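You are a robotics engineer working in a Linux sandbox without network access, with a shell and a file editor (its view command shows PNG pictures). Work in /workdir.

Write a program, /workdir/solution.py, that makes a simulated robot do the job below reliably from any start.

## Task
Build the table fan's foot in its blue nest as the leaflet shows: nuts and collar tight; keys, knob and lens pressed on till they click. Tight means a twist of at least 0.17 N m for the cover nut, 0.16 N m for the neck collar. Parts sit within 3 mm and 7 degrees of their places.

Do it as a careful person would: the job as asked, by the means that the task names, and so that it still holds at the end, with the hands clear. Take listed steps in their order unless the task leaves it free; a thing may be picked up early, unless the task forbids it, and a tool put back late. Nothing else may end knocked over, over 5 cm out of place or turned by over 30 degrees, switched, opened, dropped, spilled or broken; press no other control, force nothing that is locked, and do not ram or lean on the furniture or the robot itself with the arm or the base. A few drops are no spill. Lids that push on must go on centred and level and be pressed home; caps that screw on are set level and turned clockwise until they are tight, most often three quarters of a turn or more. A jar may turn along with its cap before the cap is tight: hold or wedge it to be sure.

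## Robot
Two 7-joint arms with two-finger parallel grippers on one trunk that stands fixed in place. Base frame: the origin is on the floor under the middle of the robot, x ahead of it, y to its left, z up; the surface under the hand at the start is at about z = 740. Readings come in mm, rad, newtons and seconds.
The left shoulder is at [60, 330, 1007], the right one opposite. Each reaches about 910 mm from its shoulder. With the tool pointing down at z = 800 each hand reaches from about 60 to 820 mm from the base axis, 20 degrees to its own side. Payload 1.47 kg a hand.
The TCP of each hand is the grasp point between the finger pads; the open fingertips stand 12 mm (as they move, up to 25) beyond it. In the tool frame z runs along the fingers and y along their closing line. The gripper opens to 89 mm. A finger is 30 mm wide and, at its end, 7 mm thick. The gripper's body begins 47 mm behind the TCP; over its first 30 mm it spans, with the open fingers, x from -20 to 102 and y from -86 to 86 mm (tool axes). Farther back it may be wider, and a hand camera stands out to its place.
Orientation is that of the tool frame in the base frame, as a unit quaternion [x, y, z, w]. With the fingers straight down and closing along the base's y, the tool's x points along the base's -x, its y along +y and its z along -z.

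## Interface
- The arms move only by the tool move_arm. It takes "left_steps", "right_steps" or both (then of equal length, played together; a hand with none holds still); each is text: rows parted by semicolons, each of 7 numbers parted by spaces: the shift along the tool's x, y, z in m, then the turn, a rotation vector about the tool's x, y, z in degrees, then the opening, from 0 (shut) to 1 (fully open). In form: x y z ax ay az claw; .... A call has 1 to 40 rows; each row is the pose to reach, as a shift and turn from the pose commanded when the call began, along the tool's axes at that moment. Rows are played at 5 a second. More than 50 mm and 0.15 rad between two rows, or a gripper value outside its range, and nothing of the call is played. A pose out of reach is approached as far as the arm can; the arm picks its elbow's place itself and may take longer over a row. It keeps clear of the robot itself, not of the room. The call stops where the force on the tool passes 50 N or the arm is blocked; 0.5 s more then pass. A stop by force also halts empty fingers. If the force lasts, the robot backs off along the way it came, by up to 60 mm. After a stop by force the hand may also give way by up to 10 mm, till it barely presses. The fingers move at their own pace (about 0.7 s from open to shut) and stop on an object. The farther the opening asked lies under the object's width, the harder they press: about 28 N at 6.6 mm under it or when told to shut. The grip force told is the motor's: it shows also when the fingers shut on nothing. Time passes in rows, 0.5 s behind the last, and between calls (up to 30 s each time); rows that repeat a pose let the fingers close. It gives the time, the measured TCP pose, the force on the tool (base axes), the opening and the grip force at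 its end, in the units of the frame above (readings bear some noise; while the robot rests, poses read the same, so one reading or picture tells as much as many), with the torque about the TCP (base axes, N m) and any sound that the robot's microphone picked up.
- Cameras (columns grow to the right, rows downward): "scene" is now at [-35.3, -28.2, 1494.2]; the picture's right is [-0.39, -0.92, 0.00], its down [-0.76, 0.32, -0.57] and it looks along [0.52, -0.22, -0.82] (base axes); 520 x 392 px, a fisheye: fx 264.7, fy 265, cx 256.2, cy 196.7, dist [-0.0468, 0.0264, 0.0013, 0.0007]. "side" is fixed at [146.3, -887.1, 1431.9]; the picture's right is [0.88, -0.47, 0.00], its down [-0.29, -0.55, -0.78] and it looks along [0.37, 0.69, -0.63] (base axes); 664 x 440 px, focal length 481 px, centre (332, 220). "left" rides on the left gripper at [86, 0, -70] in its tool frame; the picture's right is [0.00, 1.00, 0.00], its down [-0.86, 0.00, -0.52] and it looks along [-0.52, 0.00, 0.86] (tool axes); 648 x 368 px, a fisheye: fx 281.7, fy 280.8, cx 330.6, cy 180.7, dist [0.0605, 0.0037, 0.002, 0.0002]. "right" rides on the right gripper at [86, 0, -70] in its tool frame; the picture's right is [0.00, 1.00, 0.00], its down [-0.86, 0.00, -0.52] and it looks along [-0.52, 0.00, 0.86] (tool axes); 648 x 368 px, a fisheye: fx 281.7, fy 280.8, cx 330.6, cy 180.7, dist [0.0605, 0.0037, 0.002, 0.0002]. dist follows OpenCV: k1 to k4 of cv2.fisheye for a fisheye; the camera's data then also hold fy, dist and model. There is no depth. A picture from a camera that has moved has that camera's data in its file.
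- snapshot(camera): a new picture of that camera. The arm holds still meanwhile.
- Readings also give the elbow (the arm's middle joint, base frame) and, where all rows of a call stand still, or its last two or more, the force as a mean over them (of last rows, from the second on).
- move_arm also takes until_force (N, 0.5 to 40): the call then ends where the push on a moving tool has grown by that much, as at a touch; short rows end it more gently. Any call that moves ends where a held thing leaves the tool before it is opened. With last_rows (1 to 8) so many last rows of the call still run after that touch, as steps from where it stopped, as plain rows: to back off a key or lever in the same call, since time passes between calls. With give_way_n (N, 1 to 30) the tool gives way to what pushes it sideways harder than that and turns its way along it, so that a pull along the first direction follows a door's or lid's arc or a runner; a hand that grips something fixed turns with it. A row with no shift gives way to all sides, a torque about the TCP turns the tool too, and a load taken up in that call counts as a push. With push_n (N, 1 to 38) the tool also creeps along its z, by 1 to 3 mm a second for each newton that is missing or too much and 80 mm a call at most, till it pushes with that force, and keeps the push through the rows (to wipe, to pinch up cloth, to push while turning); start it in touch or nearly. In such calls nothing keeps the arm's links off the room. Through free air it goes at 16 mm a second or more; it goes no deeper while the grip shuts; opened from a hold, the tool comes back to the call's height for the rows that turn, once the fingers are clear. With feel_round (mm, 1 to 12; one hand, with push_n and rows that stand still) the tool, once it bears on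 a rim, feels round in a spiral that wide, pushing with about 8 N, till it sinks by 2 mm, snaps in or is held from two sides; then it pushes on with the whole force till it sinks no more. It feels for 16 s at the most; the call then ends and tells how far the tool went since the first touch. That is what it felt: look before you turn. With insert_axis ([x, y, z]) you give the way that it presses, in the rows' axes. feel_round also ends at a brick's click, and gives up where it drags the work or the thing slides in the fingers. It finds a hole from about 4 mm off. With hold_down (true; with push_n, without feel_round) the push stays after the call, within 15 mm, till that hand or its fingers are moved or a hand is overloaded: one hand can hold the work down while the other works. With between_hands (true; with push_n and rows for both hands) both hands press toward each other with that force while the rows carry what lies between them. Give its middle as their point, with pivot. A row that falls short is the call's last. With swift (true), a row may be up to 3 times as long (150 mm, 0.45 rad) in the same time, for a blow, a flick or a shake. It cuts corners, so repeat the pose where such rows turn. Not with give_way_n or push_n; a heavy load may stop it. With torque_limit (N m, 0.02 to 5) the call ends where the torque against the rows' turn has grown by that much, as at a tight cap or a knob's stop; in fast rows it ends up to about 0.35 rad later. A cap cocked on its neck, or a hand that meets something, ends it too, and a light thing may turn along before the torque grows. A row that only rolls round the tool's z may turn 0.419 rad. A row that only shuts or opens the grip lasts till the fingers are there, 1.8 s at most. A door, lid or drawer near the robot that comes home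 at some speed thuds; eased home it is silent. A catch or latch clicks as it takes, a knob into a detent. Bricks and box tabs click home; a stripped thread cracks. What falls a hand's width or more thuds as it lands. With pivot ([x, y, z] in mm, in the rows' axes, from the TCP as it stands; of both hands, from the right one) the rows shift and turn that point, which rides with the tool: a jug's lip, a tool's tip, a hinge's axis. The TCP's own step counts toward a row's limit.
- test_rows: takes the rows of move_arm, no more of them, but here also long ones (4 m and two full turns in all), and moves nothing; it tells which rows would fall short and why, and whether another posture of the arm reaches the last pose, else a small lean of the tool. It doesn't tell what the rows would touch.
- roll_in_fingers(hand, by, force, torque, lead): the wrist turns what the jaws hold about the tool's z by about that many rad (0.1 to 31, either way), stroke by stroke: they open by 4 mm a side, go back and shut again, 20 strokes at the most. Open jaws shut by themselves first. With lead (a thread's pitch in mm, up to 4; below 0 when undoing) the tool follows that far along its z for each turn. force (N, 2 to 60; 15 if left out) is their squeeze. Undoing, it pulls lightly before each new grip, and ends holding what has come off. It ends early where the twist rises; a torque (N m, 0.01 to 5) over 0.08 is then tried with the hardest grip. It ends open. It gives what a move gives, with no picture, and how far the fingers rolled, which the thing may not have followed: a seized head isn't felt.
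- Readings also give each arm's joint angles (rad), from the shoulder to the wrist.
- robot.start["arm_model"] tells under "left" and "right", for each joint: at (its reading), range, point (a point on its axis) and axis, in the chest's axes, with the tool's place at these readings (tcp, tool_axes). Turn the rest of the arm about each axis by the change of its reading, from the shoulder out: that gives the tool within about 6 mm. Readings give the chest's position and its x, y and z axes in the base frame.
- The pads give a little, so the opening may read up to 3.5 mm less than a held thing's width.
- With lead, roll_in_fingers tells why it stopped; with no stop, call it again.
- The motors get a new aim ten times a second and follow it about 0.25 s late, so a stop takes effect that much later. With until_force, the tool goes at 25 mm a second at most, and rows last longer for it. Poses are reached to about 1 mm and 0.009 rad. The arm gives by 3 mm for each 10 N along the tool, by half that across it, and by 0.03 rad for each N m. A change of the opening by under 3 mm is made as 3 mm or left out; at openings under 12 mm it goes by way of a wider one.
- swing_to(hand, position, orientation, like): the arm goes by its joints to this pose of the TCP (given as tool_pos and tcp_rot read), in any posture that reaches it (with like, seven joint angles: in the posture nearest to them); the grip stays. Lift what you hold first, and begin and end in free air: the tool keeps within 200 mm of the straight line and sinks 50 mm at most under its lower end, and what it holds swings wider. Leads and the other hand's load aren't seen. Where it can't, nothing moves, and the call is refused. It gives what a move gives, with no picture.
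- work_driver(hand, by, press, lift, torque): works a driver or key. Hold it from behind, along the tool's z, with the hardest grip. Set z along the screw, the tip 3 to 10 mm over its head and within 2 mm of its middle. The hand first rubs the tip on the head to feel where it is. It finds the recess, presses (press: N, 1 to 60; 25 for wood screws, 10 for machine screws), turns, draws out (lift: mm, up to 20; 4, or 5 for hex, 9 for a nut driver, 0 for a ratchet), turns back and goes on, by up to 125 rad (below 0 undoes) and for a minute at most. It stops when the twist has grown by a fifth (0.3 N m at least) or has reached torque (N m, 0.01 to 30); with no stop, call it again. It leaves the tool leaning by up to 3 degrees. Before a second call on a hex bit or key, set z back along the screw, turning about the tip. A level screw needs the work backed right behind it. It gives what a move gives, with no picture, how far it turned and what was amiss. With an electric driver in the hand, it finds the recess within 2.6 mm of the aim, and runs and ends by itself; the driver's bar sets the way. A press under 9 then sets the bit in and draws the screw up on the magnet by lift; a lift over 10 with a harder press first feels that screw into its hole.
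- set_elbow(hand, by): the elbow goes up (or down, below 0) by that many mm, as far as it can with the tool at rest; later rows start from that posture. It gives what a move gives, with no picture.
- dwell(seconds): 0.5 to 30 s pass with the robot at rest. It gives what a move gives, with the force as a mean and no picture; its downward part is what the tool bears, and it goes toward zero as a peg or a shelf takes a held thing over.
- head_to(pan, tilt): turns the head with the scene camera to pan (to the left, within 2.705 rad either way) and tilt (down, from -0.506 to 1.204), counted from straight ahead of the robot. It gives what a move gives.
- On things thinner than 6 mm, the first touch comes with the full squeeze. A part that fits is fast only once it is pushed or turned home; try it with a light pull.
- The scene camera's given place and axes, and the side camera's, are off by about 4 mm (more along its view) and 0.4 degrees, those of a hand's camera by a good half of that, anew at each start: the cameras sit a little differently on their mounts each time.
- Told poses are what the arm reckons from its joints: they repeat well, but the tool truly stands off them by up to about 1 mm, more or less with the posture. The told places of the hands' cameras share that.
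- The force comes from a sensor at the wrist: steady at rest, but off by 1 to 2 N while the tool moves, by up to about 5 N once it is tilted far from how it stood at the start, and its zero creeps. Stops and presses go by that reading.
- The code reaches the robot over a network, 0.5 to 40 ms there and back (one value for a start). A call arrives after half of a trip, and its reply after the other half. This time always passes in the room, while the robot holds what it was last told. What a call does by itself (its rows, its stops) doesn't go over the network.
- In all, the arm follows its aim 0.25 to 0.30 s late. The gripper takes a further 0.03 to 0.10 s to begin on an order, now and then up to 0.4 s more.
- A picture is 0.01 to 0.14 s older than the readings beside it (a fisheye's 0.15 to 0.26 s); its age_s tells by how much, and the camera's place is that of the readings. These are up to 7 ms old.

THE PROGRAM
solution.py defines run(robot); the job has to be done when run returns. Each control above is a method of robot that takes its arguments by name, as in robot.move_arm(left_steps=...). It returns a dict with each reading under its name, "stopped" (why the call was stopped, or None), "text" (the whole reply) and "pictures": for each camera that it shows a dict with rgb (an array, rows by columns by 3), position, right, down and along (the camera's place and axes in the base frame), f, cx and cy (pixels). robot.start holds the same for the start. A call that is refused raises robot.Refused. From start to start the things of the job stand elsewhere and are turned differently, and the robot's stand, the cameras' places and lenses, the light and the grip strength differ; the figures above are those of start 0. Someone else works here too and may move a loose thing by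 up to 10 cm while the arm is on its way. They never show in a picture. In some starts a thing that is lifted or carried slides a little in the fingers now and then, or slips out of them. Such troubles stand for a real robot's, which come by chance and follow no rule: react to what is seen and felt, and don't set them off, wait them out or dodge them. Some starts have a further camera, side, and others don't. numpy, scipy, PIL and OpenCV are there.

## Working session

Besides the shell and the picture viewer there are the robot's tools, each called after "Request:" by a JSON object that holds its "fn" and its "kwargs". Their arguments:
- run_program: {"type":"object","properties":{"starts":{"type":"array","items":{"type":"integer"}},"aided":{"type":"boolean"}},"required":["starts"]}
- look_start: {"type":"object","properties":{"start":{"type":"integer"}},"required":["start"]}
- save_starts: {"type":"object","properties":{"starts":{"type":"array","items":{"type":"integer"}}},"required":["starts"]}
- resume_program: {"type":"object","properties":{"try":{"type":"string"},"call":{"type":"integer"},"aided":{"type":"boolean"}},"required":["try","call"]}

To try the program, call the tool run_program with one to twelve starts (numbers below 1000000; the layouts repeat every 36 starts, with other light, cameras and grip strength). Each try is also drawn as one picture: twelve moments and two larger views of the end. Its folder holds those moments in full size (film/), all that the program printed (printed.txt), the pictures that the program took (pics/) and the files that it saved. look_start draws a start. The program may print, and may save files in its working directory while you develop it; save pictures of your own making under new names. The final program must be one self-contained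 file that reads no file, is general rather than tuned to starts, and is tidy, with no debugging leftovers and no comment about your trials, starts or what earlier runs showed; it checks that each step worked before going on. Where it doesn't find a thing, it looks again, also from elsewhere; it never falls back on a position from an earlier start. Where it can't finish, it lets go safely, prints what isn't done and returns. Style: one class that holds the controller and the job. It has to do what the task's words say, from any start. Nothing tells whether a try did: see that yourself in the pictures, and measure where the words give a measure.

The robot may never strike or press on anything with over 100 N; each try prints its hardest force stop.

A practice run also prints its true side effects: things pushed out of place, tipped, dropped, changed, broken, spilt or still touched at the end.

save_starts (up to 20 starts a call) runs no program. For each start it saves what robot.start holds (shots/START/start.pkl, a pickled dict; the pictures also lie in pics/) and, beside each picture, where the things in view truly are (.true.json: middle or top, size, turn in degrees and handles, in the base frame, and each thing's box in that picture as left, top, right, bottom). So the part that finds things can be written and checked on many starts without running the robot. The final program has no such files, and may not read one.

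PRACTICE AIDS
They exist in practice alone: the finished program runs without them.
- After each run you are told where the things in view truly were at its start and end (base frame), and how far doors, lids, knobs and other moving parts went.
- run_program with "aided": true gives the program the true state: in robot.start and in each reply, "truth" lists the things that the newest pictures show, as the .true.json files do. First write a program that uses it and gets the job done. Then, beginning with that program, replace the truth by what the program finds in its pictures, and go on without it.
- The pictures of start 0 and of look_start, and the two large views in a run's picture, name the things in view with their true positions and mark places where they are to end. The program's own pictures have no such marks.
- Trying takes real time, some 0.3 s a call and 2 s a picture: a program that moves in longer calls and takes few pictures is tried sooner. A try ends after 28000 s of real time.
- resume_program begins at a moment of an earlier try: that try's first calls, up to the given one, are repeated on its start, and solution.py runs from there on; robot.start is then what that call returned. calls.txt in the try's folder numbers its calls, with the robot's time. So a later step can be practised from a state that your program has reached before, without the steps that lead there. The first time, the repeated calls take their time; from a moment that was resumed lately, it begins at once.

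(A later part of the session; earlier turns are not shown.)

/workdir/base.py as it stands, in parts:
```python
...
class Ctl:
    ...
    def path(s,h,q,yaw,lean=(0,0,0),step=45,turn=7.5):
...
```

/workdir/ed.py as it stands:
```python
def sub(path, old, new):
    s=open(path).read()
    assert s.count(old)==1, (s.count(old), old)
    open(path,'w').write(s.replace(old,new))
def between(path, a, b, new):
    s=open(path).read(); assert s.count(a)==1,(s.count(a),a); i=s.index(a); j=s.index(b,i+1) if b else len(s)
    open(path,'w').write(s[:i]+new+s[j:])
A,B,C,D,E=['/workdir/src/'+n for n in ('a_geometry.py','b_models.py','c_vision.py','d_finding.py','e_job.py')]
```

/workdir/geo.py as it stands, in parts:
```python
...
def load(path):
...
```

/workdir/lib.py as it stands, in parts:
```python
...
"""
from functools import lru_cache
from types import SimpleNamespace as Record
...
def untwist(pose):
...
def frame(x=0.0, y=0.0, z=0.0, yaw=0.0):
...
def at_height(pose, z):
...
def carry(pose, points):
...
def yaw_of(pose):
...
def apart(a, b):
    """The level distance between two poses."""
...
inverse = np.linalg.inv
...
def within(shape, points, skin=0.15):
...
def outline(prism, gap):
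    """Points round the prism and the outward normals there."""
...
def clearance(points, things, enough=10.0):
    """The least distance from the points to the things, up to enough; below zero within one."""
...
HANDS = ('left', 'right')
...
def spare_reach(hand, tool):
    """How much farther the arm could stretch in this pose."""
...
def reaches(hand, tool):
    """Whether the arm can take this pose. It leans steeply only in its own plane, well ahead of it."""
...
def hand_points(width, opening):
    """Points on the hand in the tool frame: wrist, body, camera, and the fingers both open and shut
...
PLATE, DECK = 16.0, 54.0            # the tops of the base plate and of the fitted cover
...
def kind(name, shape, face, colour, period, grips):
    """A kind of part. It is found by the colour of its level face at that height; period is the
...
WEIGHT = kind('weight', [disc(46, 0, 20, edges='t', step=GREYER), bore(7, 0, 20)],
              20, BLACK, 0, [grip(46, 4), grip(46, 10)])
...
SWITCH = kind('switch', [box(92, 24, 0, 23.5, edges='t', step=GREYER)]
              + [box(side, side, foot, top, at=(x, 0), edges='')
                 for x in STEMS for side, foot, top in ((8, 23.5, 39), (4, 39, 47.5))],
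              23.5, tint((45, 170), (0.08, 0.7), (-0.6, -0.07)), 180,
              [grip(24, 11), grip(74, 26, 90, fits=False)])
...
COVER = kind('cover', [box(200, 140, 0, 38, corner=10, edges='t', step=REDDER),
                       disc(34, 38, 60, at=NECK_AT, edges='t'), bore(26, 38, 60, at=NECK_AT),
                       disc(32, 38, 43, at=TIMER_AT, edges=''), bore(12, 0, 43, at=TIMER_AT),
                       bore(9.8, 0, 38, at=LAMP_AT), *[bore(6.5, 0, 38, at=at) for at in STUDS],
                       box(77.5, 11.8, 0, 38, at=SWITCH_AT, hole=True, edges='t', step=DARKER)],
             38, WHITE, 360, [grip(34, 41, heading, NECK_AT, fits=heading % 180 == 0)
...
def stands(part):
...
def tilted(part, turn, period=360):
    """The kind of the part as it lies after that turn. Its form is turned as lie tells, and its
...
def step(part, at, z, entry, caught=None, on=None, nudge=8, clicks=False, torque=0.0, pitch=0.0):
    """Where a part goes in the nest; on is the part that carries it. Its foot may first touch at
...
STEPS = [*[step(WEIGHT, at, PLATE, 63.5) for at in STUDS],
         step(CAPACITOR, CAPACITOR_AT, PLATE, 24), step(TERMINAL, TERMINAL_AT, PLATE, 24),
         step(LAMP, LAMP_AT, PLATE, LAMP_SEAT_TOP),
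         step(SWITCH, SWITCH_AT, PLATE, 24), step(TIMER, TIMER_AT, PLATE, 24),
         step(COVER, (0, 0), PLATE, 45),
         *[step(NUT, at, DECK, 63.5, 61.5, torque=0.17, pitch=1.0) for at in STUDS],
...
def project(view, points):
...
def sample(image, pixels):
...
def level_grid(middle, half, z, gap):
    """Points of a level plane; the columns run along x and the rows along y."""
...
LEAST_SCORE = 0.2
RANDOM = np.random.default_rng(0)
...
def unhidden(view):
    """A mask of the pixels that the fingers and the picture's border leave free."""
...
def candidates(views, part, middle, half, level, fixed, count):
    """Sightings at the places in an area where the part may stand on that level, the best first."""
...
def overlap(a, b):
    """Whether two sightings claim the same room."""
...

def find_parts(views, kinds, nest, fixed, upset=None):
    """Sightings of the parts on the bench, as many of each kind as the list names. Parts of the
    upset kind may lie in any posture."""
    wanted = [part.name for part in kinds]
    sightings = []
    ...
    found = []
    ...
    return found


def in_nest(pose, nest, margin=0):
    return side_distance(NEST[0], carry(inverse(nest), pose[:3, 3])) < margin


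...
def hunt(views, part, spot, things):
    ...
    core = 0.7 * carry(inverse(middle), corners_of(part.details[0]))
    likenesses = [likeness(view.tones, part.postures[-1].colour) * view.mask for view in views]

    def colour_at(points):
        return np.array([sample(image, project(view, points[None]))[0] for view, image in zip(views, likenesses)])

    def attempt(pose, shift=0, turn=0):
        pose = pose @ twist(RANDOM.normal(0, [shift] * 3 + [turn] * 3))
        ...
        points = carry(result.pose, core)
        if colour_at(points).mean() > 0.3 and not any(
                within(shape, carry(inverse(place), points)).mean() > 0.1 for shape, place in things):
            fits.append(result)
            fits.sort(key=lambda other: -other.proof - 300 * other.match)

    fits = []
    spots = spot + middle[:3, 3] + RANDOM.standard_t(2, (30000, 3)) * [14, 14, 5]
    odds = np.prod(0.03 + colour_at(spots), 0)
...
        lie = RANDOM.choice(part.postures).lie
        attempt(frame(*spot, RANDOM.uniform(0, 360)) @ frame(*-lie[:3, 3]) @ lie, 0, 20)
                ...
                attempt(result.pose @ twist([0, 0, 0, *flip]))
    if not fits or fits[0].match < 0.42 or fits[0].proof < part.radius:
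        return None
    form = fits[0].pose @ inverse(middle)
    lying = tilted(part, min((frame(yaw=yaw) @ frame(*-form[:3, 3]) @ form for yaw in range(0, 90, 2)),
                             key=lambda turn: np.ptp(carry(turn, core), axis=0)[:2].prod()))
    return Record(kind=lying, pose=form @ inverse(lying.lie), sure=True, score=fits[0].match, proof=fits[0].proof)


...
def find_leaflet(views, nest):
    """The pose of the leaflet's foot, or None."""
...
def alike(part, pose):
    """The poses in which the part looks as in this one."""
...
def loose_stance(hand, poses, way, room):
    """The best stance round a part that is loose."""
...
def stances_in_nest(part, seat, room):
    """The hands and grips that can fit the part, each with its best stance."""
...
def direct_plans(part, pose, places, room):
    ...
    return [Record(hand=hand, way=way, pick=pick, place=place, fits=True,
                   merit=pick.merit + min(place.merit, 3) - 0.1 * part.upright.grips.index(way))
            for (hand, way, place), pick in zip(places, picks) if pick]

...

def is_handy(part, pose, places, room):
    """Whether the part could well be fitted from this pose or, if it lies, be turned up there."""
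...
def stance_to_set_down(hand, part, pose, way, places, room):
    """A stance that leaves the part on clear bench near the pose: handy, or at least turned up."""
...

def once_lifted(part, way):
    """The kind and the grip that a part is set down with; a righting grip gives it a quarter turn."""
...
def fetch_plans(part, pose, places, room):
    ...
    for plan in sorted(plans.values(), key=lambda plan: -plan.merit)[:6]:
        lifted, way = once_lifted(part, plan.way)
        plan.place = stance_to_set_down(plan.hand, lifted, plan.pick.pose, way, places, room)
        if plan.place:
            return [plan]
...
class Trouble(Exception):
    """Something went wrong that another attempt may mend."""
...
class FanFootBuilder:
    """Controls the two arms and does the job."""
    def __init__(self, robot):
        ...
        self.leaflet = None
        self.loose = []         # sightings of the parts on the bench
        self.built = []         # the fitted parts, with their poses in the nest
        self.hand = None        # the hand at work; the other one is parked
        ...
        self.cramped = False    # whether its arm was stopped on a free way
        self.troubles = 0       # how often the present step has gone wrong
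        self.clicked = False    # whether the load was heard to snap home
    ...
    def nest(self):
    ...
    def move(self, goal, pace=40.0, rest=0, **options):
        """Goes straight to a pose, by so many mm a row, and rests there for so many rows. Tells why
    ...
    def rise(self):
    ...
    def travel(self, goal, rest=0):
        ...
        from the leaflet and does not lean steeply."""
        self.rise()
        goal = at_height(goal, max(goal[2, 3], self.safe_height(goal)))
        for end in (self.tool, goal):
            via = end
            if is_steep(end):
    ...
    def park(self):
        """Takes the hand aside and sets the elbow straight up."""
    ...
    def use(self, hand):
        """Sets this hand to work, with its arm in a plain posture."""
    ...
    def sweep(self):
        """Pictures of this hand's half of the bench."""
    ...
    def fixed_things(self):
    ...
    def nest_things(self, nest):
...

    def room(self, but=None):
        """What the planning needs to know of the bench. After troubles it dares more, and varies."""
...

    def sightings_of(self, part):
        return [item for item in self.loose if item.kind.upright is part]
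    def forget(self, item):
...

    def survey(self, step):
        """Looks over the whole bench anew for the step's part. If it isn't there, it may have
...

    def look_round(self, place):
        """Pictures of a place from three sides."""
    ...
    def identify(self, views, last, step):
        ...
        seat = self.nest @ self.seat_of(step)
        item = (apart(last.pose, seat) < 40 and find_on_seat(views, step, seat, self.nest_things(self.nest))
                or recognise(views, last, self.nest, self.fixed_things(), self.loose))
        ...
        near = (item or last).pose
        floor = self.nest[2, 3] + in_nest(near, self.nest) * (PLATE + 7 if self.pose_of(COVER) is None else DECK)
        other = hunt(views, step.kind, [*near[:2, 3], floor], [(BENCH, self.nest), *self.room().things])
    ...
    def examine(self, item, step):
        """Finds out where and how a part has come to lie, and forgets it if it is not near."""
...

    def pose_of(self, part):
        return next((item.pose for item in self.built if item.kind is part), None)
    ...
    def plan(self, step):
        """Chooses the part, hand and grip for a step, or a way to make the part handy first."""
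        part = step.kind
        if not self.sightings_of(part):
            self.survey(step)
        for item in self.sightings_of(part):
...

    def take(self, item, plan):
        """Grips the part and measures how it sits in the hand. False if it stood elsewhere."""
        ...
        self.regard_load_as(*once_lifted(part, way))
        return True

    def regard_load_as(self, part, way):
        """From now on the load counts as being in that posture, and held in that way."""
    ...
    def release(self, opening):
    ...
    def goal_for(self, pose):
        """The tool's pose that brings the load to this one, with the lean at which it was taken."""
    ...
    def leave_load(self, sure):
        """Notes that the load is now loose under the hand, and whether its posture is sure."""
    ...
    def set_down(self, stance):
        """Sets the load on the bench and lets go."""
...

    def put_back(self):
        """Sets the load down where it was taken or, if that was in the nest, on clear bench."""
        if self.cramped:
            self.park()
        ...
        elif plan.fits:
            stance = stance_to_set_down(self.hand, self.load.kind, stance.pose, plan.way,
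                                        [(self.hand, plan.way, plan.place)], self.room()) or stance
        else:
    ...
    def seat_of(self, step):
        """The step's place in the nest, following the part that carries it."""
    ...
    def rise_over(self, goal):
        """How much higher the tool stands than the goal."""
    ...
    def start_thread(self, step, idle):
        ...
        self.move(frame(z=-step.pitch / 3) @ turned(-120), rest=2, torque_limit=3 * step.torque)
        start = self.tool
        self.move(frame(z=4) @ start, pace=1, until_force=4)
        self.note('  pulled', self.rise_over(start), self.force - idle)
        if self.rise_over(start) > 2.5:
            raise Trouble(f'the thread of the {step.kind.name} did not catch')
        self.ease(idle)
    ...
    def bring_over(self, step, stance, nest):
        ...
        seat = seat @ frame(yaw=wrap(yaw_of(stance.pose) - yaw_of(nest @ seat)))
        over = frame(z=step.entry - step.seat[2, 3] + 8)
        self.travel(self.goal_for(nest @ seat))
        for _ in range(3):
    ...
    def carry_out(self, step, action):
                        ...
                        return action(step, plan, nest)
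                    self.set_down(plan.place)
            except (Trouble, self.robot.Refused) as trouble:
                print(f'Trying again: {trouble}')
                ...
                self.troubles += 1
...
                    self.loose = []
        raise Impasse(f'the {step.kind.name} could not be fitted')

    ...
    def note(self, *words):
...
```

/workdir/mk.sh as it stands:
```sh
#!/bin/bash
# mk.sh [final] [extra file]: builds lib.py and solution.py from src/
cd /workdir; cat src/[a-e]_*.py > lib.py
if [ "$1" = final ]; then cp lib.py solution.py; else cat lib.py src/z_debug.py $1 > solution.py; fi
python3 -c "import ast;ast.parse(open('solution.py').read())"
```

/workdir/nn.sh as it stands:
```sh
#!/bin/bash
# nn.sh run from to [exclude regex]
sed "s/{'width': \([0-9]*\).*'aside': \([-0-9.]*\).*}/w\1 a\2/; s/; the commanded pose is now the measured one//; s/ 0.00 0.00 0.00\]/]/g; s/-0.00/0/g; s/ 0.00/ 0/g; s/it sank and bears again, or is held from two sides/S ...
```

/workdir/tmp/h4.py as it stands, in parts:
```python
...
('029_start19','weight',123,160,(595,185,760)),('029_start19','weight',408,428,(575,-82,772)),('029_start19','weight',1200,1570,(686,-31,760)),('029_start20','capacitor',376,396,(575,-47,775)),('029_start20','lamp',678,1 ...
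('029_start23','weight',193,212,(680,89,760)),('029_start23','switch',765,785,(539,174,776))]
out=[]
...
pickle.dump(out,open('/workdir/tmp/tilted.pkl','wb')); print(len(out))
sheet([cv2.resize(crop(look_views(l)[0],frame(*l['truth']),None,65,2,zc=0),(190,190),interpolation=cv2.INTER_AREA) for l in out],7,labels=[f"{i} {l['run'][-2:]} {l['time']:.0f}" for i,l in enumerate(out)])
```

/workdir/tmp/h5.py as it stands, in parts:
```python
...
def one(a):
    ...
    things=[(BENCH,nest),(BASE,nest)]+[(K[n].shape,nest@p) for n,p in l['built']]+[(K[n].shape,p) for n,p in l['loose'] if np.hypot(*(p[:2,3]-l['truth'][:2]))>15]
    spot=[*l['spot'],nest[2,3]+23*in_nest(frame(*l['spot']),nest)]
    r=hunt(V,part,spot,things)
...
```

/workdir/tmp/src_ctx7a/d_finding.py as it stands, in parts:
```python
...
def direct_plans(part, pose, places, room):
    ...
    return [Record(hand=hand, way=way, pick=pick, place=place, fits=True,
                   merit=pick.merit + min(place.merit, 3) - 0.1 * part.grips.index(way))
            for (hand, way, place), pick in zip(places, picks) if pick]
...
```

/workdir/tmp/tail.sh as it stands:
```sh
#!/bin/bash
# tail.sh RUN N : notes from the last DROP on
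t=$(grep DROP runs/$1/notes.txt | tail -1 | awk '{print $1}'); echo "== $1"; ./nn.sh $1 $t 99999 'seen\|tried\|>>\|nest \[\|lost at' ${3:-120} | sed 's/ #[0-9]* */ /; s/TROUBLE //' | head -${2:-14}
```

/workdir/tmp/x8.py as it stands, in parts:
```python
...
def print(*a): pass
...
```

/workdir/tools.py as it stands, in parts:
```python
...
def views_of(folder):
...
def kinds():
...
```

View /workdir/tmp/a.png

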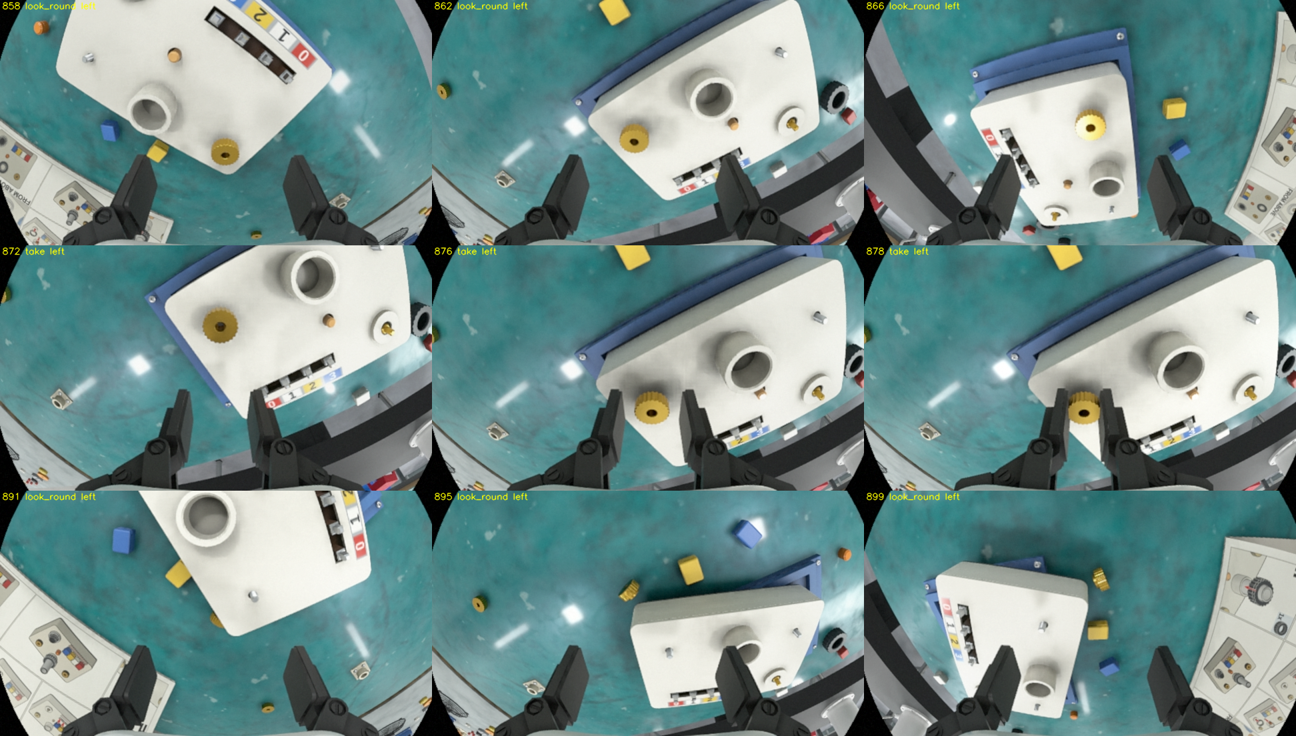

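```bash
cd /workdir; for s in 24 25 28 31 32 33; do tmp/tail.sh 031_start$s 13 112; done; tmp/tail.sh 031_start30 6;  grep -A12 "DROP capa" runs/031_start31/notes.txt | grep -v '>>\|seen' | cut -c1-120 | head -8; grep inspected runs/031_start31/notes.txt
```

```text
== 031_start24
 458.4 DROP lamp 61.42 [-45.4 22.86 90.6]
 461.3 the lamp slipped out
 474.3 examined 0 [548.0 79.3 755.7 0 0 -28.00] [-0.48 -0.87 -0.01] 0.70 0 490.64
 474.3 no lamp was found within reach
 563.8 no lamp was found within reach
 657.1 examined 0 [876.5 224.2 770.6 0 0 -84.0] [0.90 0.10 0.43] 0.43 0 63.89
 657.1 no lamp was found within reach
 740.2 no lamp was found within reach
 822.6 no lamp was found within reach
 914.0 no lamp was found within reach
1002.3 examined 0 [874.3 224.1 769.6 0 0 -86.0] [0.92 0.07 0.38] 0.43 0 65.37
1002.3 no lamp was found within reach
1092.1 examined 0 [826.9 215.2 747.1 0 0 -12.00] [-0.50 0.11 -0.86] 0.44 0 112.32
== 031_start25
1451.1 DROP white key 0 [-44.9 -40.7 89.7]
1454.2 the white key slipped out
1467.6 examined 0 [487.9 -3.98 794.3 0 0 -88.0] [-0.06 0.24 0.97] 0.50 0 16.12
1467.6 white key left w a 14 False [487.9 -3.98 794.3 0 0 -88.0] -2.17
1510.5 the fingers met something on the way to the white key
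1573.6 examined -3 [809.3 -192.3 739.2 0 0 -175.7] [-1.00 -0.07 0] 0.06 0.22 0
1573.6 no white key was found within reach
1660.5 examined -2 [810.5 -188.8 739.2 0 0 -178.5] [-1.00 -0.03 0] 0.11 0.23 0
1660.5 no white key was found within reach
1747.0 examined -3 [808.1 -193.5 739.2 0 0 -170.4] [-0.99 -0.17 0] 0.05 0.23 0
1747.0 white key right w a 55 False [808.1 -193.5 739.2 0 0 -170.4] 14.96
1790.5 astride [-0.46 -1.82 0 0 0 -0.57] 0.20 [-1.16 -1.63 -0.09 0 0 -2.24] 0.19
1797.3 the white key was not gripped well
== 031_start28
 996.8 DROP nut 61.18 [11.08 11.53 90.7]
1000.0 the nut slipped out
1012.7 examined 0 [596.5 -66.3 793.0 0 0 -54.0] [-0.01 -0.01 1.00] 0.77 0 154.87
1012.7 no nut was found within reach
1107.4 examined -2 [851.6 192.5 740.4 0 0 4.10] [1.00 0.07 0] 0.23 0.34 0
1107.4 no nut was found within reach
1193.8 examined 0 [857.3 183.0 775.4 0 0 -30.00] [-0.22 -0.36 0.91] 0.48 0 26.49
1193.8 no nut was found within reach
1278.1 examined 0 [857.4 185.0 770.9 0 0 -10.00] [-0.64 0.11 -0.76] 0.60 0 39.98
1278.1 no nut was found within reach
1361.0 examined 0 [849.9 81.2 773.2 0 0 -18.00] [-0.61 0.21 -0.76] 0.63 0 44.80
1393.2 examined 0 [853.1 158.8 769.8 0 0 -16.00] [0.70 -0.21 0.68] 0.51 0 28.80
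1428.0 examined 0 [854.4 165.3 769.7 0 0 -18.00] [0.64 -0.21 0.74] 0.49 0 24.66
== 031_start31
 510.6 DROP terminal block 24.87 [-49.2 18.48 90.7]
 513.7 the terminal block slipped out
 526.8 examined 0 [596.7 94.0 756.4 0 0 -50.0] [0.73 0.65 -0.20] 0.75 0 85.05
 526.8 terminal block right w a 0 False [596.7 94.0 756.4 0 0 -50.0] -57.67
 569.2 astride [0.93 -0.18 0 0 0 -0.17] 0.47 [1.01 -0.13 -0.10 0 0 -0.34] 0.54
 574.0 the terminal block was not gripped well
 588.4 examined 0 [598.3 93.0 756.2 0 0 -50.0] [0.74 0.65 -0.17] 0.71 0 53.79
 588.4 terminal block right w a 0 False [598.3 93.0 756.2 0 0 -50.0] -62.27
 634.5 astride [0.06 -0.20 0 0 0 0.19] 0.47 [0.00 -0.08 0.15 0 0 -0.01] 0.52
 638.4 the terminal block was not gripped well
 711.6 examined 0 [597.4 93.7 756.0 0 0 -50.0] [0.74 0.65 -0.19] 0.75 0 88.72
 711.6 terminal block right w a 0 False [597.4 93.7 756.0 0 0 -50.0] -47.14
 757.0 astride [1.16 -0.26 0 0 0 0.47] 0.51 [1.17 -0.18 0.13 0 0 0.64] 0.55
== 031_start32
 392.4 DROP lamp 9.93 [-1.43 -7.11 88.6]
 395.4 the lamp slipped out
 408.0 examined 0 [520.5 15.12 756.0 0 0 -66.0] [-0.40 0.90 0.16] 0.72 0 542.69
 408.0 lamp right w a 0 False [520.5 15.12 756.0 0 0 -66.0] -44.78
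 450.3 astride [-1.65 -1.03 0 0 0 -0.08] 0.67 [-1.14 -0.63 0.55 0 0 -0.03] 0.63
 458.6 the lamp was not gripped well
 472.8 examined 0 [519.5 15.72 755.6 0 0 -66.0] [-0.40 0.90 0.16] 0.69 0 499.56
 472.8 lamp right w a 0 False [519.5 15.72 755.6 0 0 -66.0] -44.70
 516.1 astride [-0.42 -0.17 0 0 0 -0.19] 0.66 [-0.55 0.06 0.29 0 0 0.08] 0.62
 523.4 the lamp was not gripped well
 588.5 examined 0 [403.6 -626.9 738.1 0 0 -26.00] [0.62 -0.29 -0.73] 0.60 0 92.16
 624.2 no lamp was found within reach
 705.4 examined 0 [337.6 -729.8 740.6 0 0 0] [0.00 -0.95 -0.30] 0.44 0 20.34
== 031_start33
2496.7 DROP tube 19.63 [18.71 30.8 90.4]
2504.2 slide 0.25 24.80
2510.5 the tube slipped out
2522.5 no tube was found within reach
2600.0 no tube was found within reach
2681.0 no tube was found within reach
2755.8 no tube was found within reach
2837.1 no tube was found within reach
2914.1 no tube was found within reach
2991.1 no tube was found within reach
3065.8 no tube was found within reach
3145.7 no tube was found within reach
== 031_start30
 218.5 DROP weight 5.97 [62.2 34.3 91.5]
 221.6 the weight slipped out
 234.6 examined 0 [615.3 -103.8 755.9 0 0 -70.0] [-0.35 0.94 0] 0.74 0 53.50
 234.6 weight left w a 0 False [615.3 -103.8 755.9 0 0 -70.0] 1.30
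 277.9 astride [-0.82 0.61 0 0 0 0.55] 0.66 [-0.39 0.65 0.26 0 0 0.78] 0.63
 281.1 gripped 45.50 [0.12 -0.43 0 0 0 -0.50] 0.46 [0.35 -0.43 -0.17 -0.09 -0.07 -0.50]
 310.6 #180 DROP capacitor 19.46 [-18.30 43.6 90.1]
 313.8 #182   lost at [628.9 63.7 829.3 0.09 0.09 -84.9]
 313.8 #182 TROUBLE the capacitor slipped out
 326.6 #189   examined 0 [628.1 66.6 763.3 0.00 0.00 -82.0] [0.00 -0.00 1.00] 0.55 0 176.27
 326.6 #189 capacitor right {'width': np.float64(20.545332255243913), 'aside': np.float64(0.0)} 0 False [628.1 66.6 763.
 371.1 #197   astride [-0.25 0.59 0.00 0.00 0.00 -0.15] 0.47 [0.66 0.33 -0.17 0.00 0.00 0.31] 0.50
 372.9 #199   gripped 20.00 [-0.13 -0.15 0.00 0.00 0.00 0.54] 0.44 [0.48 -0.15 -0.06 0.07 -0.09 0.54]
 385.4 #204   set down [464.1 90.5 739.0 -0.00 -0.13 -82.5]
 206.6 #113   inspected [-0.20 0.22 -0.03 0.00 0.00 0.00] 0.38
 289.4 #166   inspected [-0.65 -0.34 -0.04 0.00 0.00 0.00] 0.26
 459.4 #253   inspected [0.02 -0.47 0.00 0.00 0.00 -0.52] 0.22
```

```bash
cd /workdir; python3 - <<'EOF'
import re
s=open('tmp/h4.py').read()
s=s.replace("(539,174,776))]","""(539,174,776)),
('031_start24','lamp',461,476,(545,72,762)),('031_start25','white key',1454,1469,(488,-3,802)),('031_start28','nut',1000,1014,(597,-66,800)),('031_start31','terminal block',513,528,(597,94,765)),('031_start32','lamp',395,410,(517,22,765)),('031_start33','tube',2510,2610,(607,-77,806)),('031_start30','weight',221,236,(615,-104,779))]""")
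s=s.replace("for l in out],7,labels=[f\"{i} {l['run'][-2:]} {l['time']:.0f}\" for i,l in enumerate(out)])","for l in out[15:]],4,labels=[f\"{i} {l['run'][-2:]} {l['time']:.0f}\" for i,l in enumerate(out)][15:])").replace("None,65,2,zc=0),(190,190)","None,100,2,zc=0),(300,300)")
open('tmp/h4.py','w').write(s)
EOF
python3 tmp/h4.py; tmp/tail.sh 031_start30 22 | tail -16
```

```text
23
 292.8 set down [504.6 -210.7 740.0 -0.50 0.14 -85.4]
 315.1 examined -1 [500.6 -211.3 739.8 0 0 95.1] [-0.09 1.00 0] 0.50 0.70 0
 315.1 weight right w a 0 False [500.6 -211.3 739.8 0 0 95.1] 3.80
 337.4 astride [0.26 0.36 0 0 0 -0.05] 0.75 [0.13 0.35 0 0 0 0.26] 0.70
 339.5 gripped 20.00 [-0.02 -0.56 0 0 0 0.01] 0.74 [-0.02 -0.19 0.04 -0.23 0.01 0.01]
 352.0 set down [524.6 -350.3 740.0 0.20 -0.34 170.1]
 370.2 examined -1 [525.1 -346.4 739.8 0 0 169.9] [-0.98 0.18 0] 0.51 0.71 0
 370.2 weight right w a 0 False [525.1 -346.4 739.8 0 0 169.9] 4.16
 386.7 astride [0.56 -0.09 0 0 0 -0.13] 0.71 [0.09 -0.05 0.15 0 0 0.09] 0.67
 388.6 gripped 45.20 [-0.20 -0.10 0 0 0 -0.18] 0.47 [-0.17 -0.10 -0.21 -0.23 -0.02 -0.18]
 399.3 set down [525.0 -350.6 740.1 0.34 0 170.3]
 415.2 examined -1 [524.6 -355.0 739.8 0 0 170.4] [-0.99 0.17 0] 0.52 0.72 0
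 415.2 weight right w a 0 False [524.6 -355.0 739.8 0 0 170.4] 4.46
 431.4 astride [0.97 -0.28 0 0 0 -0.24] 0.73 [0.22 -0.26 0.35 0 0 -0.18] 0.65
 434.7 gripped 45.20 [-0.18 -0.14 0 0 0 0.36] 0.46 [-1.09 -0.14 -0.11 -0.11 -0.01 0.36]
 445.3 set down [524.9 -350.4 740.4 0.17 -0.17 170.5]
```

View /workdir/tmp/a.png

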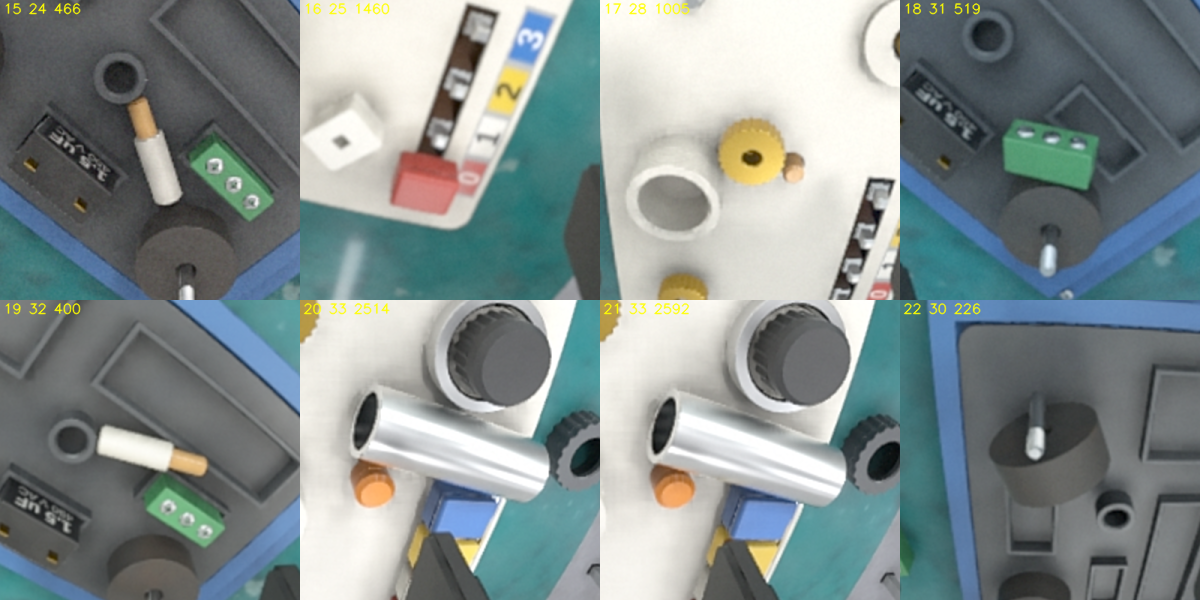

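```bash
cd /workdir; cat > tmp/r1.py <<'EOF'
import sys,time; sys.path.insert(0,'/workdir')
from tools import *
from lib import *
np.set_printoptions(suppress=True,precision=1,linewidth=200)
K=kinds()
def builder_at(run,t):
    V,D=views_of('/workdir/runs/'+run); S=[v for v in V if 'sweep' in v.where][:12]
    for v in S: v.mask=unhidden(v)
    v=min(V,key=lambda v:abs(v.time-t)); b=FanFootBuilder(Record(start={})); b.nests=D['nest']; b.hand=v.hand; b.leaflet=find_leaflet(S,b.nest)
    b.built=[Record(kind=K[n],pose=p) for n,p in v.built]; b.loose=[Record(kind=K[n],pose=p,sure=True) for n,p in v.loose]
    return b,V
if __name__=='__main__':
    b,V=builder_at('031_start30',412); k=WEIGHT.postures[1]; room=b.room(); places=stances_in_nest(WEIGHT,b.nest@STEPS[1].seat,room)
    for pose in (frame(525,-350.3,739.8,170.1),frame(524.6,-355,739.8,170.4),frame(525.1,-346.4,739.8,169.9)):
        for way in k.grips:
            if way.rights:
                st=loose_stance('right',[pose],way,room); print(way.lean,reaches('right',pose@way.hold),round(clearance(carry(pose@way.hold,hand_points(way.width,way.width+7)),room.things),1),st and st.merit)
                if st: print('  ',(lambda s:s and untwist(s.pose))(stance_to_set_down('right',WEIGHT,pose,once_lifted(k,way)[1],places,room)))
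EOF
python3 tmp/r1.py
```

```text
55 True 10.0 7.994211281684593
   None
-35 False -1.1 None
55 True 10.0 7.995506423400912
   None
-35 False -1.1 None
55 True 10.0 7.9930983565606715
   None
-35 False -1.1 None
```

```bash
cd /workdir; cat > tmp/r2.py <<'EOF'
from r1 import *
b,V=builder_at('031_start30',412); k=WEIGHT.postures[1]; room=b.room(); way=once_lifted(k,[w for w in k.grips if w.rights][0])[1]
print(way.hold, b.leaflet[:3,3])
for hand in HANDS:
  R=[]
  for spot in level_grid(room.nest[:2, 3] + [20, 0], (180, 480), room.nest[2, 3], 20).reshape(-1, 3):
    c=clearance(spot[None] + [0, 0, 1], room.things, 200.0)
    if c<28: continue
    for turn in range(0,360,15):
        p=frame(*spot,170+turn)
        if reaches(hand,at_height(p,room.ceiling)@way.hold) and reaches(hand,p@way.hold): R.append((round(clearance(carry(p@way.hold,hand_points(46,53)),room.things),1),round(c),*spot[:2].round()))
  print(hand,len(R),np.array(sorted(R)[::-1][:5]))
EOF
cd tmp; python3 r2.py
```

```text
[[-0.8  0.   0.6 -5.2]
 [ 0.   1.   0.  -0. ]
 [-0.6  0.  -0.8 22.8]
 [ 0.   0.   0.   1. ]] [ 842.8 -173.2  739.8]
left 201 [[ 10.  97. 485. 410.]
 [ 10.  88. 565. 410.]
 [ 10.  77. 585. 410.]
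 [ 10.  77. 465. 410.]
 [ 10.  77. 465. 390.]]
right 146 [[   0.8   52.   485.  -510. ]
 [   0.8   48.   485.  -530. ]
 [   0.8   28.   505.  -530. ]
 [  -0.5   33.   505.  -510. ]
 [  -0.9   39.   425.  -470. ]]
```

```bash
cd /workdir; cat > tmp/e7.py <<'EOF'
import sys; sys.path.insert(0,'/workdir')
from ed import *
between(D,'def is_handy(','def once_lifted(','''def stances_on_bench(hand, part, way, pose, room):
    """The stances that leave the part on clear bench, those near the pose first."""
    spots = level_grid(room.nest[:2, 3] + [20, 0], (180, 480), room.nest[2, 3], 20).reshape(-1, 3)
    rim = np.vstack([outline(prism, 4)[0] for prism in part.shape])
    rim = np.c_[np.vstack([rim, rim / 2]), np.ones(2 * len(rim))]
    inner, margin = part.shape[0].half.min(), 10.0 if part.upright is COVER else 22.0
    near = pose[:3, 3] + RANDOM.normal(0, 30 * room.daring, 3)
    for spot in spots[np.linalg.norm(spots - near, axis=1).argsort()]:
        if clearance(spot[None] + [0, 0, 1], room.things, 200.0) < inner + margin:
            continue
        for turn in sorted(range(-180, 180, 15), key=abs):
            turned = frame(*spot, yaw_of(pose) + turn)
            if (reaches(hand, at_height(turned, room.ceiling) @ way.hold)
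                    and clearance(carry(turned, rim), room.things, margin) >= margin):
                stance = loose_stance(hand, [turned], way, room)
                if stance:
                    yield stance


def stance_to_set_down(hand, part, way, pose, places, room):
    """A stance that leaves the part where it can well be taken again to be fitted or, if it lies,
    to be righted. After a quarter turn any clear spot will do."""
    next_ways = [place[:2] for place in places]
    if part.righted:
        next_ways = [(other, then) for other in HANDS for then in part.grips
                     if then.rights and any(stances_on_bench(other, *once_lifted(part, then), pose, room))]
    nearest = None
    for stance in stances_on_bench(hand, part, way, pose, room):
        for other, then in next_ways:
            poses = [turned for turned in alike(part, stance.pose)
                     if spare_reach(other, at_height(turned, room.ceiling) @ then.hold) > 22]
            if loose_stance(other, poses, then, room):
                return stance
        nearest = nearest or stance
    return nearest if way.rights else None


''')
sub(D,'''        lifted, way = once_lifted(part, plan.way)
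        plan.place = stance_to_set_down(plan.hand, lifted, plan.pick.pose, way, places, room)
''','''        plan.place = stance_to_set_down(plan.hand, *once_lifted(part, plan.way), plan.pick.pose, places, room)
''')
sub(D,"0.1 * part.upright.grips.index(way)","0.1 * part.grips.index(way)")
sub(E,"stance_to_set_down(self.hand, self.load.kind, stance.pose, plan.way,\n                                        [(self.hand, plan.way, plan.place)]","stance_to_set_down(self.hand, self.load.kind, plan.way, stance.pose,\n                                        [(self.hand, plan.way)]")
between(D,"    lying = tilted(part, min(","    return Record(kind=lying",'''    turn = min((frame(yaw=yaw) @ frame(*-form[:3, 3]) @ form for yaw in range(0, 90, 2)),
               key=lambda turned: np.ptp(carry(turned, core), axis=0)[:2].prod())
    lying = tilted(part, turn, 360 if part.period or abs(form[2, 2]) < 0.98 else 0)
''')
# job
between(E,"    def room(self, but=None):","    def sightings_of(",'''    def room(self, but=None, daring=0.0):
        """What the planning needs to know of the bench. With daring it keeps so much less
        clearance, and varies its choices."""
        loose = [(item.kind.shape, item.pose) for item in self.loose if item is not but]
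        return Record(things=self.fixed_things() + self.nest_things(self.nest) + loose,
                      nest=self.nest, ceiling=self.ceiling, daring=daring)

    def take_stock(self, views, upset=None):
        """Finds the parts on the bench anew, but for those that are known to be astray."""
        kept = [item for item in self.loose if self.astray(item)]
        wanted = [step.kind for step in STEPS[len(self.built):]]
        self.loose = find_parts(views, wanted, self.nest, self.fixed_things(), kept, upset)

''')
between(E,"    def survey(self, step):","    def look_round(",'''    def survey(self, upset=None):
        """Looks over the whole bench anew."""
        self.park()
        views = []
        for hand in HANDS:
            self.use(hand)
            views += self.sweep()
        self.take_stock(views, upset)
        self.outdated = False

''')
sub(E,"    def pose_of(self, part):",'''    def seek(self, step):
        """Sure sightings of the step's part. If it is missing, it is sought in the nest and then
        all over the bench."""
        part = step.kind
        if self.outdated:
            self.survey()
        for item in self.sightings_of(part):
            if not item.sure:
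                self.examine(item, step)
        if not self.sightings_of(part):
            self.examine(Record(kind=part, pose=self.nest @ frame(*step.seat[:2, 3] / 2)), step)
        if not self.sightings_of(part):
            self.survey(upset=part)
            for item in self.sightings_of(part):
                self.examine(item, step)
        return self.sightings_of(part)

    def pose_of(self, part):''')
between(E,"        part = step.kind\n        if not self.sightings_of(part):\n            self.survey(step)","    def take(self",'''        part, items = step.kind, self.seek(step)
        astray = [item for item in items if self.astray(item)]
        seat = self.nest @ self.seat_of(step)
        for daring in range(min(self.troubles // 2, 3), 4):
            for planner in (turning_plans if astray and part is SWITCH else direct_plans, fetch_plans):
                plans = [(item, plan) for item in astray or items if stands(item.kind) or planner is fetch_plans
                         for room in [self.room(item, daring)]
                         for plan in planner(item.kind, item.pose, stances_in_nest(part, seat, room), room)]
                if plans:
                    return max(plans, key=lambda entry: entry[1].merit + 0.5 * (entry[1].hand == self.hand))
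        for item in items:
            self.forget(item)
        raise Trouble(f'no {part.name} was found within reach')

''')
sub(E,"        self.troubles = 0       #","        self.outdated = False   # whether the bench has to be looked over anew\n        self.troubles = 0       #")
sub(E,"                self.loose = []\n                raise Trouble(f'the fingers met","                self.outdated = not self.astray(item)\n                raise Trouble(f'the fingers met")
sub(E,"""                if self.troubles % 3 == 0 and not self.load:
                    self.loose = []
""","""                self.outdated |= self.troubles % 3 == 0
""")
sub(E,"apart(last.pose, seat) < 40 and","in_nest(last.pose, self.nest) and")
between(D,"def find_parts(","def in_nest(",'''def find_parts(views, kinds, nest, fixed, known, upset):
    """The known sightings and those of the parts on the bench, in all as many of each kind as the
    list names. Parts of the upset kind may lie in any posture."""
    wanted = Counter(part.name for part in kinds) - Counter(item.kind.name for item in known)
    sightings = []
    for part in {part.name: part for part in kinds}.values():
        count = 3 + 2 * wanted[part.name] if part.radius < 60 else 1
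        for posture in part.postures if part is upset else [part]:
            sightings += candidates(views, posture, nest[:2, 3] + [55, 0], (270, 560), nest[2, 3], fixed, count)
    found = list(known)
    for item in sorted(sightings, key=lambda item: -item.score):
        if item.score > LEAST_SCORE and wanted[item.kind.name] and not any(overlap(item, other) for other in found):
            found.append(item)
            wanted[item.kind.name] -= 1
    return found


''')
sub(A,"from functools import","from collections import Counter\nfrom functools import")
# seated threaded parts; guarded put back
sub(E,'''        self.rise()
        self.regard_load_as(*once_lifted(part, way))
        return True
''','''        return True
''')
sub(E,'''                    self.set_down(plan.place)
            except''','''                    self.fetch(plan)
            except''')
sub(E,'''    def put_back(self):
        """Sets the load down where it was taken or, if that was in the nest, on clear bench."""
''','''    def holds_fast(self):
        """Tries by a light pull whether the load is fast in the nest."""
        start = self.tool
        if not in_nest(start @ self.load.pose, self.nest):
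            return False
        self.move(frame(z=4) @ start, pace=1, until_force=4)
        self.note('  pulled', self.rise_over(start), self.force)
        return self.rise_over(start) < 2.5

    def fetch(self, plan):
        """Sets the load down where it is handier, after a quarter turn if the grip is for that."""
        if self.load.kind.upright in THREADED and self.holds_fast():
            raise Trouble(f'the {self.load.kind.name} hangs on its thread')
        self.rise()
        self.regard_load_as(*once_lifted(self.load.kind, plan.way))
        self.set_down(plan.place)

    def put_back(self):
        """Sets the load down where it was taken or, if that was in the nest, on clear bench. One
        that has caught its thread is left on it."""
        if self.load.kind.upright in THREADED and self.holds_fast():
            self.leave_load(sure=False)
            return self.release(self.width + 8)
''')
between(E,"        start = self.tool\n        self.move(frame(z=4) @ start, pace=1, until_force=4)\n        self.note('  pulled', self.rise_over(start), self.force - idle)","            raise Trouble(f'the thread of","        if not self.holds_fast():\n")
sub(E,"""        over = frame(z=step.entry - step.seat[2, 3] + 8)
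""","""        if step.torque and apart(self.tool @ load.pose, nest @ seat) < 3:
            return nest @ seat, at_height(self.tool, self.goal_for(nest @ seat)[2, 3])
        over = frame(z=step.entry - step.seat[2, 3] + 8)
""")
s=open(E).read().replace("self.load.kind.upright in THREADED and self.holds_fast()","self.hangs_on_thread()").replace("holds_fast","hangs_on_thread")
s=s.replace('''whether the load is fast in the nest."""
        start = self.tool
        if not in_nest(start @ self.load.pose, self.nest):''','''whether the load has caught its thread."""
        start = self.tool
        if not any(step.torque and step.kind is self.load.kind.upright
                   and apart(start @ self.load.pose, self.nest @ step.seat) < 8 for step in STEPS):''')
open(E,'w').write(s)
EOF
python3 tmp/e7.py; ./mk.sh;  export OMP_NUM_THREADS=1; sed -i 's/fits\[0\].match < 0.42 or fits\[0\].proof < part.radius/False/' lib.py; python3 tmp/h5.py 4 16 20; ./mk.sh
```

```text
16 white key d28 m0.45 p1|d321 m0.40 p-10|d26 m0.39 p-16|d93 m0.43 p-5 13
20 tube d3 m0.59 p150|d26 m0.34 p-37|d58 m0.34 p-38|d45 m0.31 p-27 16
```

```bash
cd /workdir; python3 - <<'EOF'
from ed import *
between(D,"    spots = spot + middle[:3, 3]","        lie = RANDOM.choice(",'''    spots = spot + RANDOM.standard_t(2, (30000, 3)) * [18, 18, 5]
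    spots[:, 2] += min(posture.face for posture in part.postures) / 2
    odds = np.prod(0.01 + seen_in(likenesses, spots) * seen_in(busyness, spots), 0) * is_free(spots)
    for spot in RANDOM.choice(spots, 500, p=odds / odds.sum()):
''')
between(D,"    def colour_at(points):","    def attempt(",'''    def seen_in(images, points):
        return np.array([sample(image, project(view, points[None]))[0] for view, image in zip(views, images)])

    def is_free(points):
        return ~np.any([within(shape, carry(inverse(pose), points)) for shape, pose in things], 0)

''')
sub(D,"* view.mask for view in views]\n","""* view.mask for view in views]
    busyness = [cv2.GaussianBlur(np.tanh(30 * np.abs(cv2.Laplacian(view.tones[..., 0], -1))), (0, 0), part.radius / 1.5)
                for view in views]
""")
between(D,"        if colour_at(points).mean()","            fits.append(","        if seen_in(likenesses, points).mean() > 0.3 and is_free(points).mean() > 0.9:\n")
sub(E,"(PLATE + 7 if","(PLATE + 5 if")
sub('/workdir/tmp/h5.py',"23*in_nest","(21 if len(l['built'])<8 else 54)*in_nest")
EOF
./mk.sh;  export OMP_NUM_THREADS=1; sed -i 's/fits\[0\].match < 0.42 or fits\[0\].proof < part.radius/False/' lib.py; python3 - <<'EOF'
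import pickle
L=pickle.load(open('/workdir/tmp/tilted.pkl','rb')); L[16]['truth'][:]=(529,0,801); pickle.dump(L,open('/workdir/tmp/tilted.pkl','wb'))
EOF
python3 tmp/h5.py 6 0 1 4 16 20; ./mk.sh
```

```text
0 capacitor d1 m0.53 p143|d35 m0.41 p-12|d25 m0.41 p-11|d56 m0.53 p22|d1 m0.53 p142|d1 m0.51 p118 16
1 capacitor d22 m0.41 p26|d5 m0.43 p136|d5 m0.45 p132|d1 m0.61 p135|d5 m0.46 p154|d1 m0.61 p129 18
4 capacitor d8 m0.41 p-1|d2 m0.54 p70|d2 m0.54 p79|d9 m0.42 p-2|d13 m0.45 p6|d2 m0.53 p75 18
16 white key d40 m0.53 p25|d40 m0.54 p28|d1 m0.60 p160|d38 m0.52 p22|d1 m0.61 p162|d0 m0.62 p166 20
20 tube d3 m0.60 p151|d3 m0.58 p161|d32 m0.39 p0|d35 m0.42 p2|d3 m0.59 p154|d3 m0.59 p152 21
```

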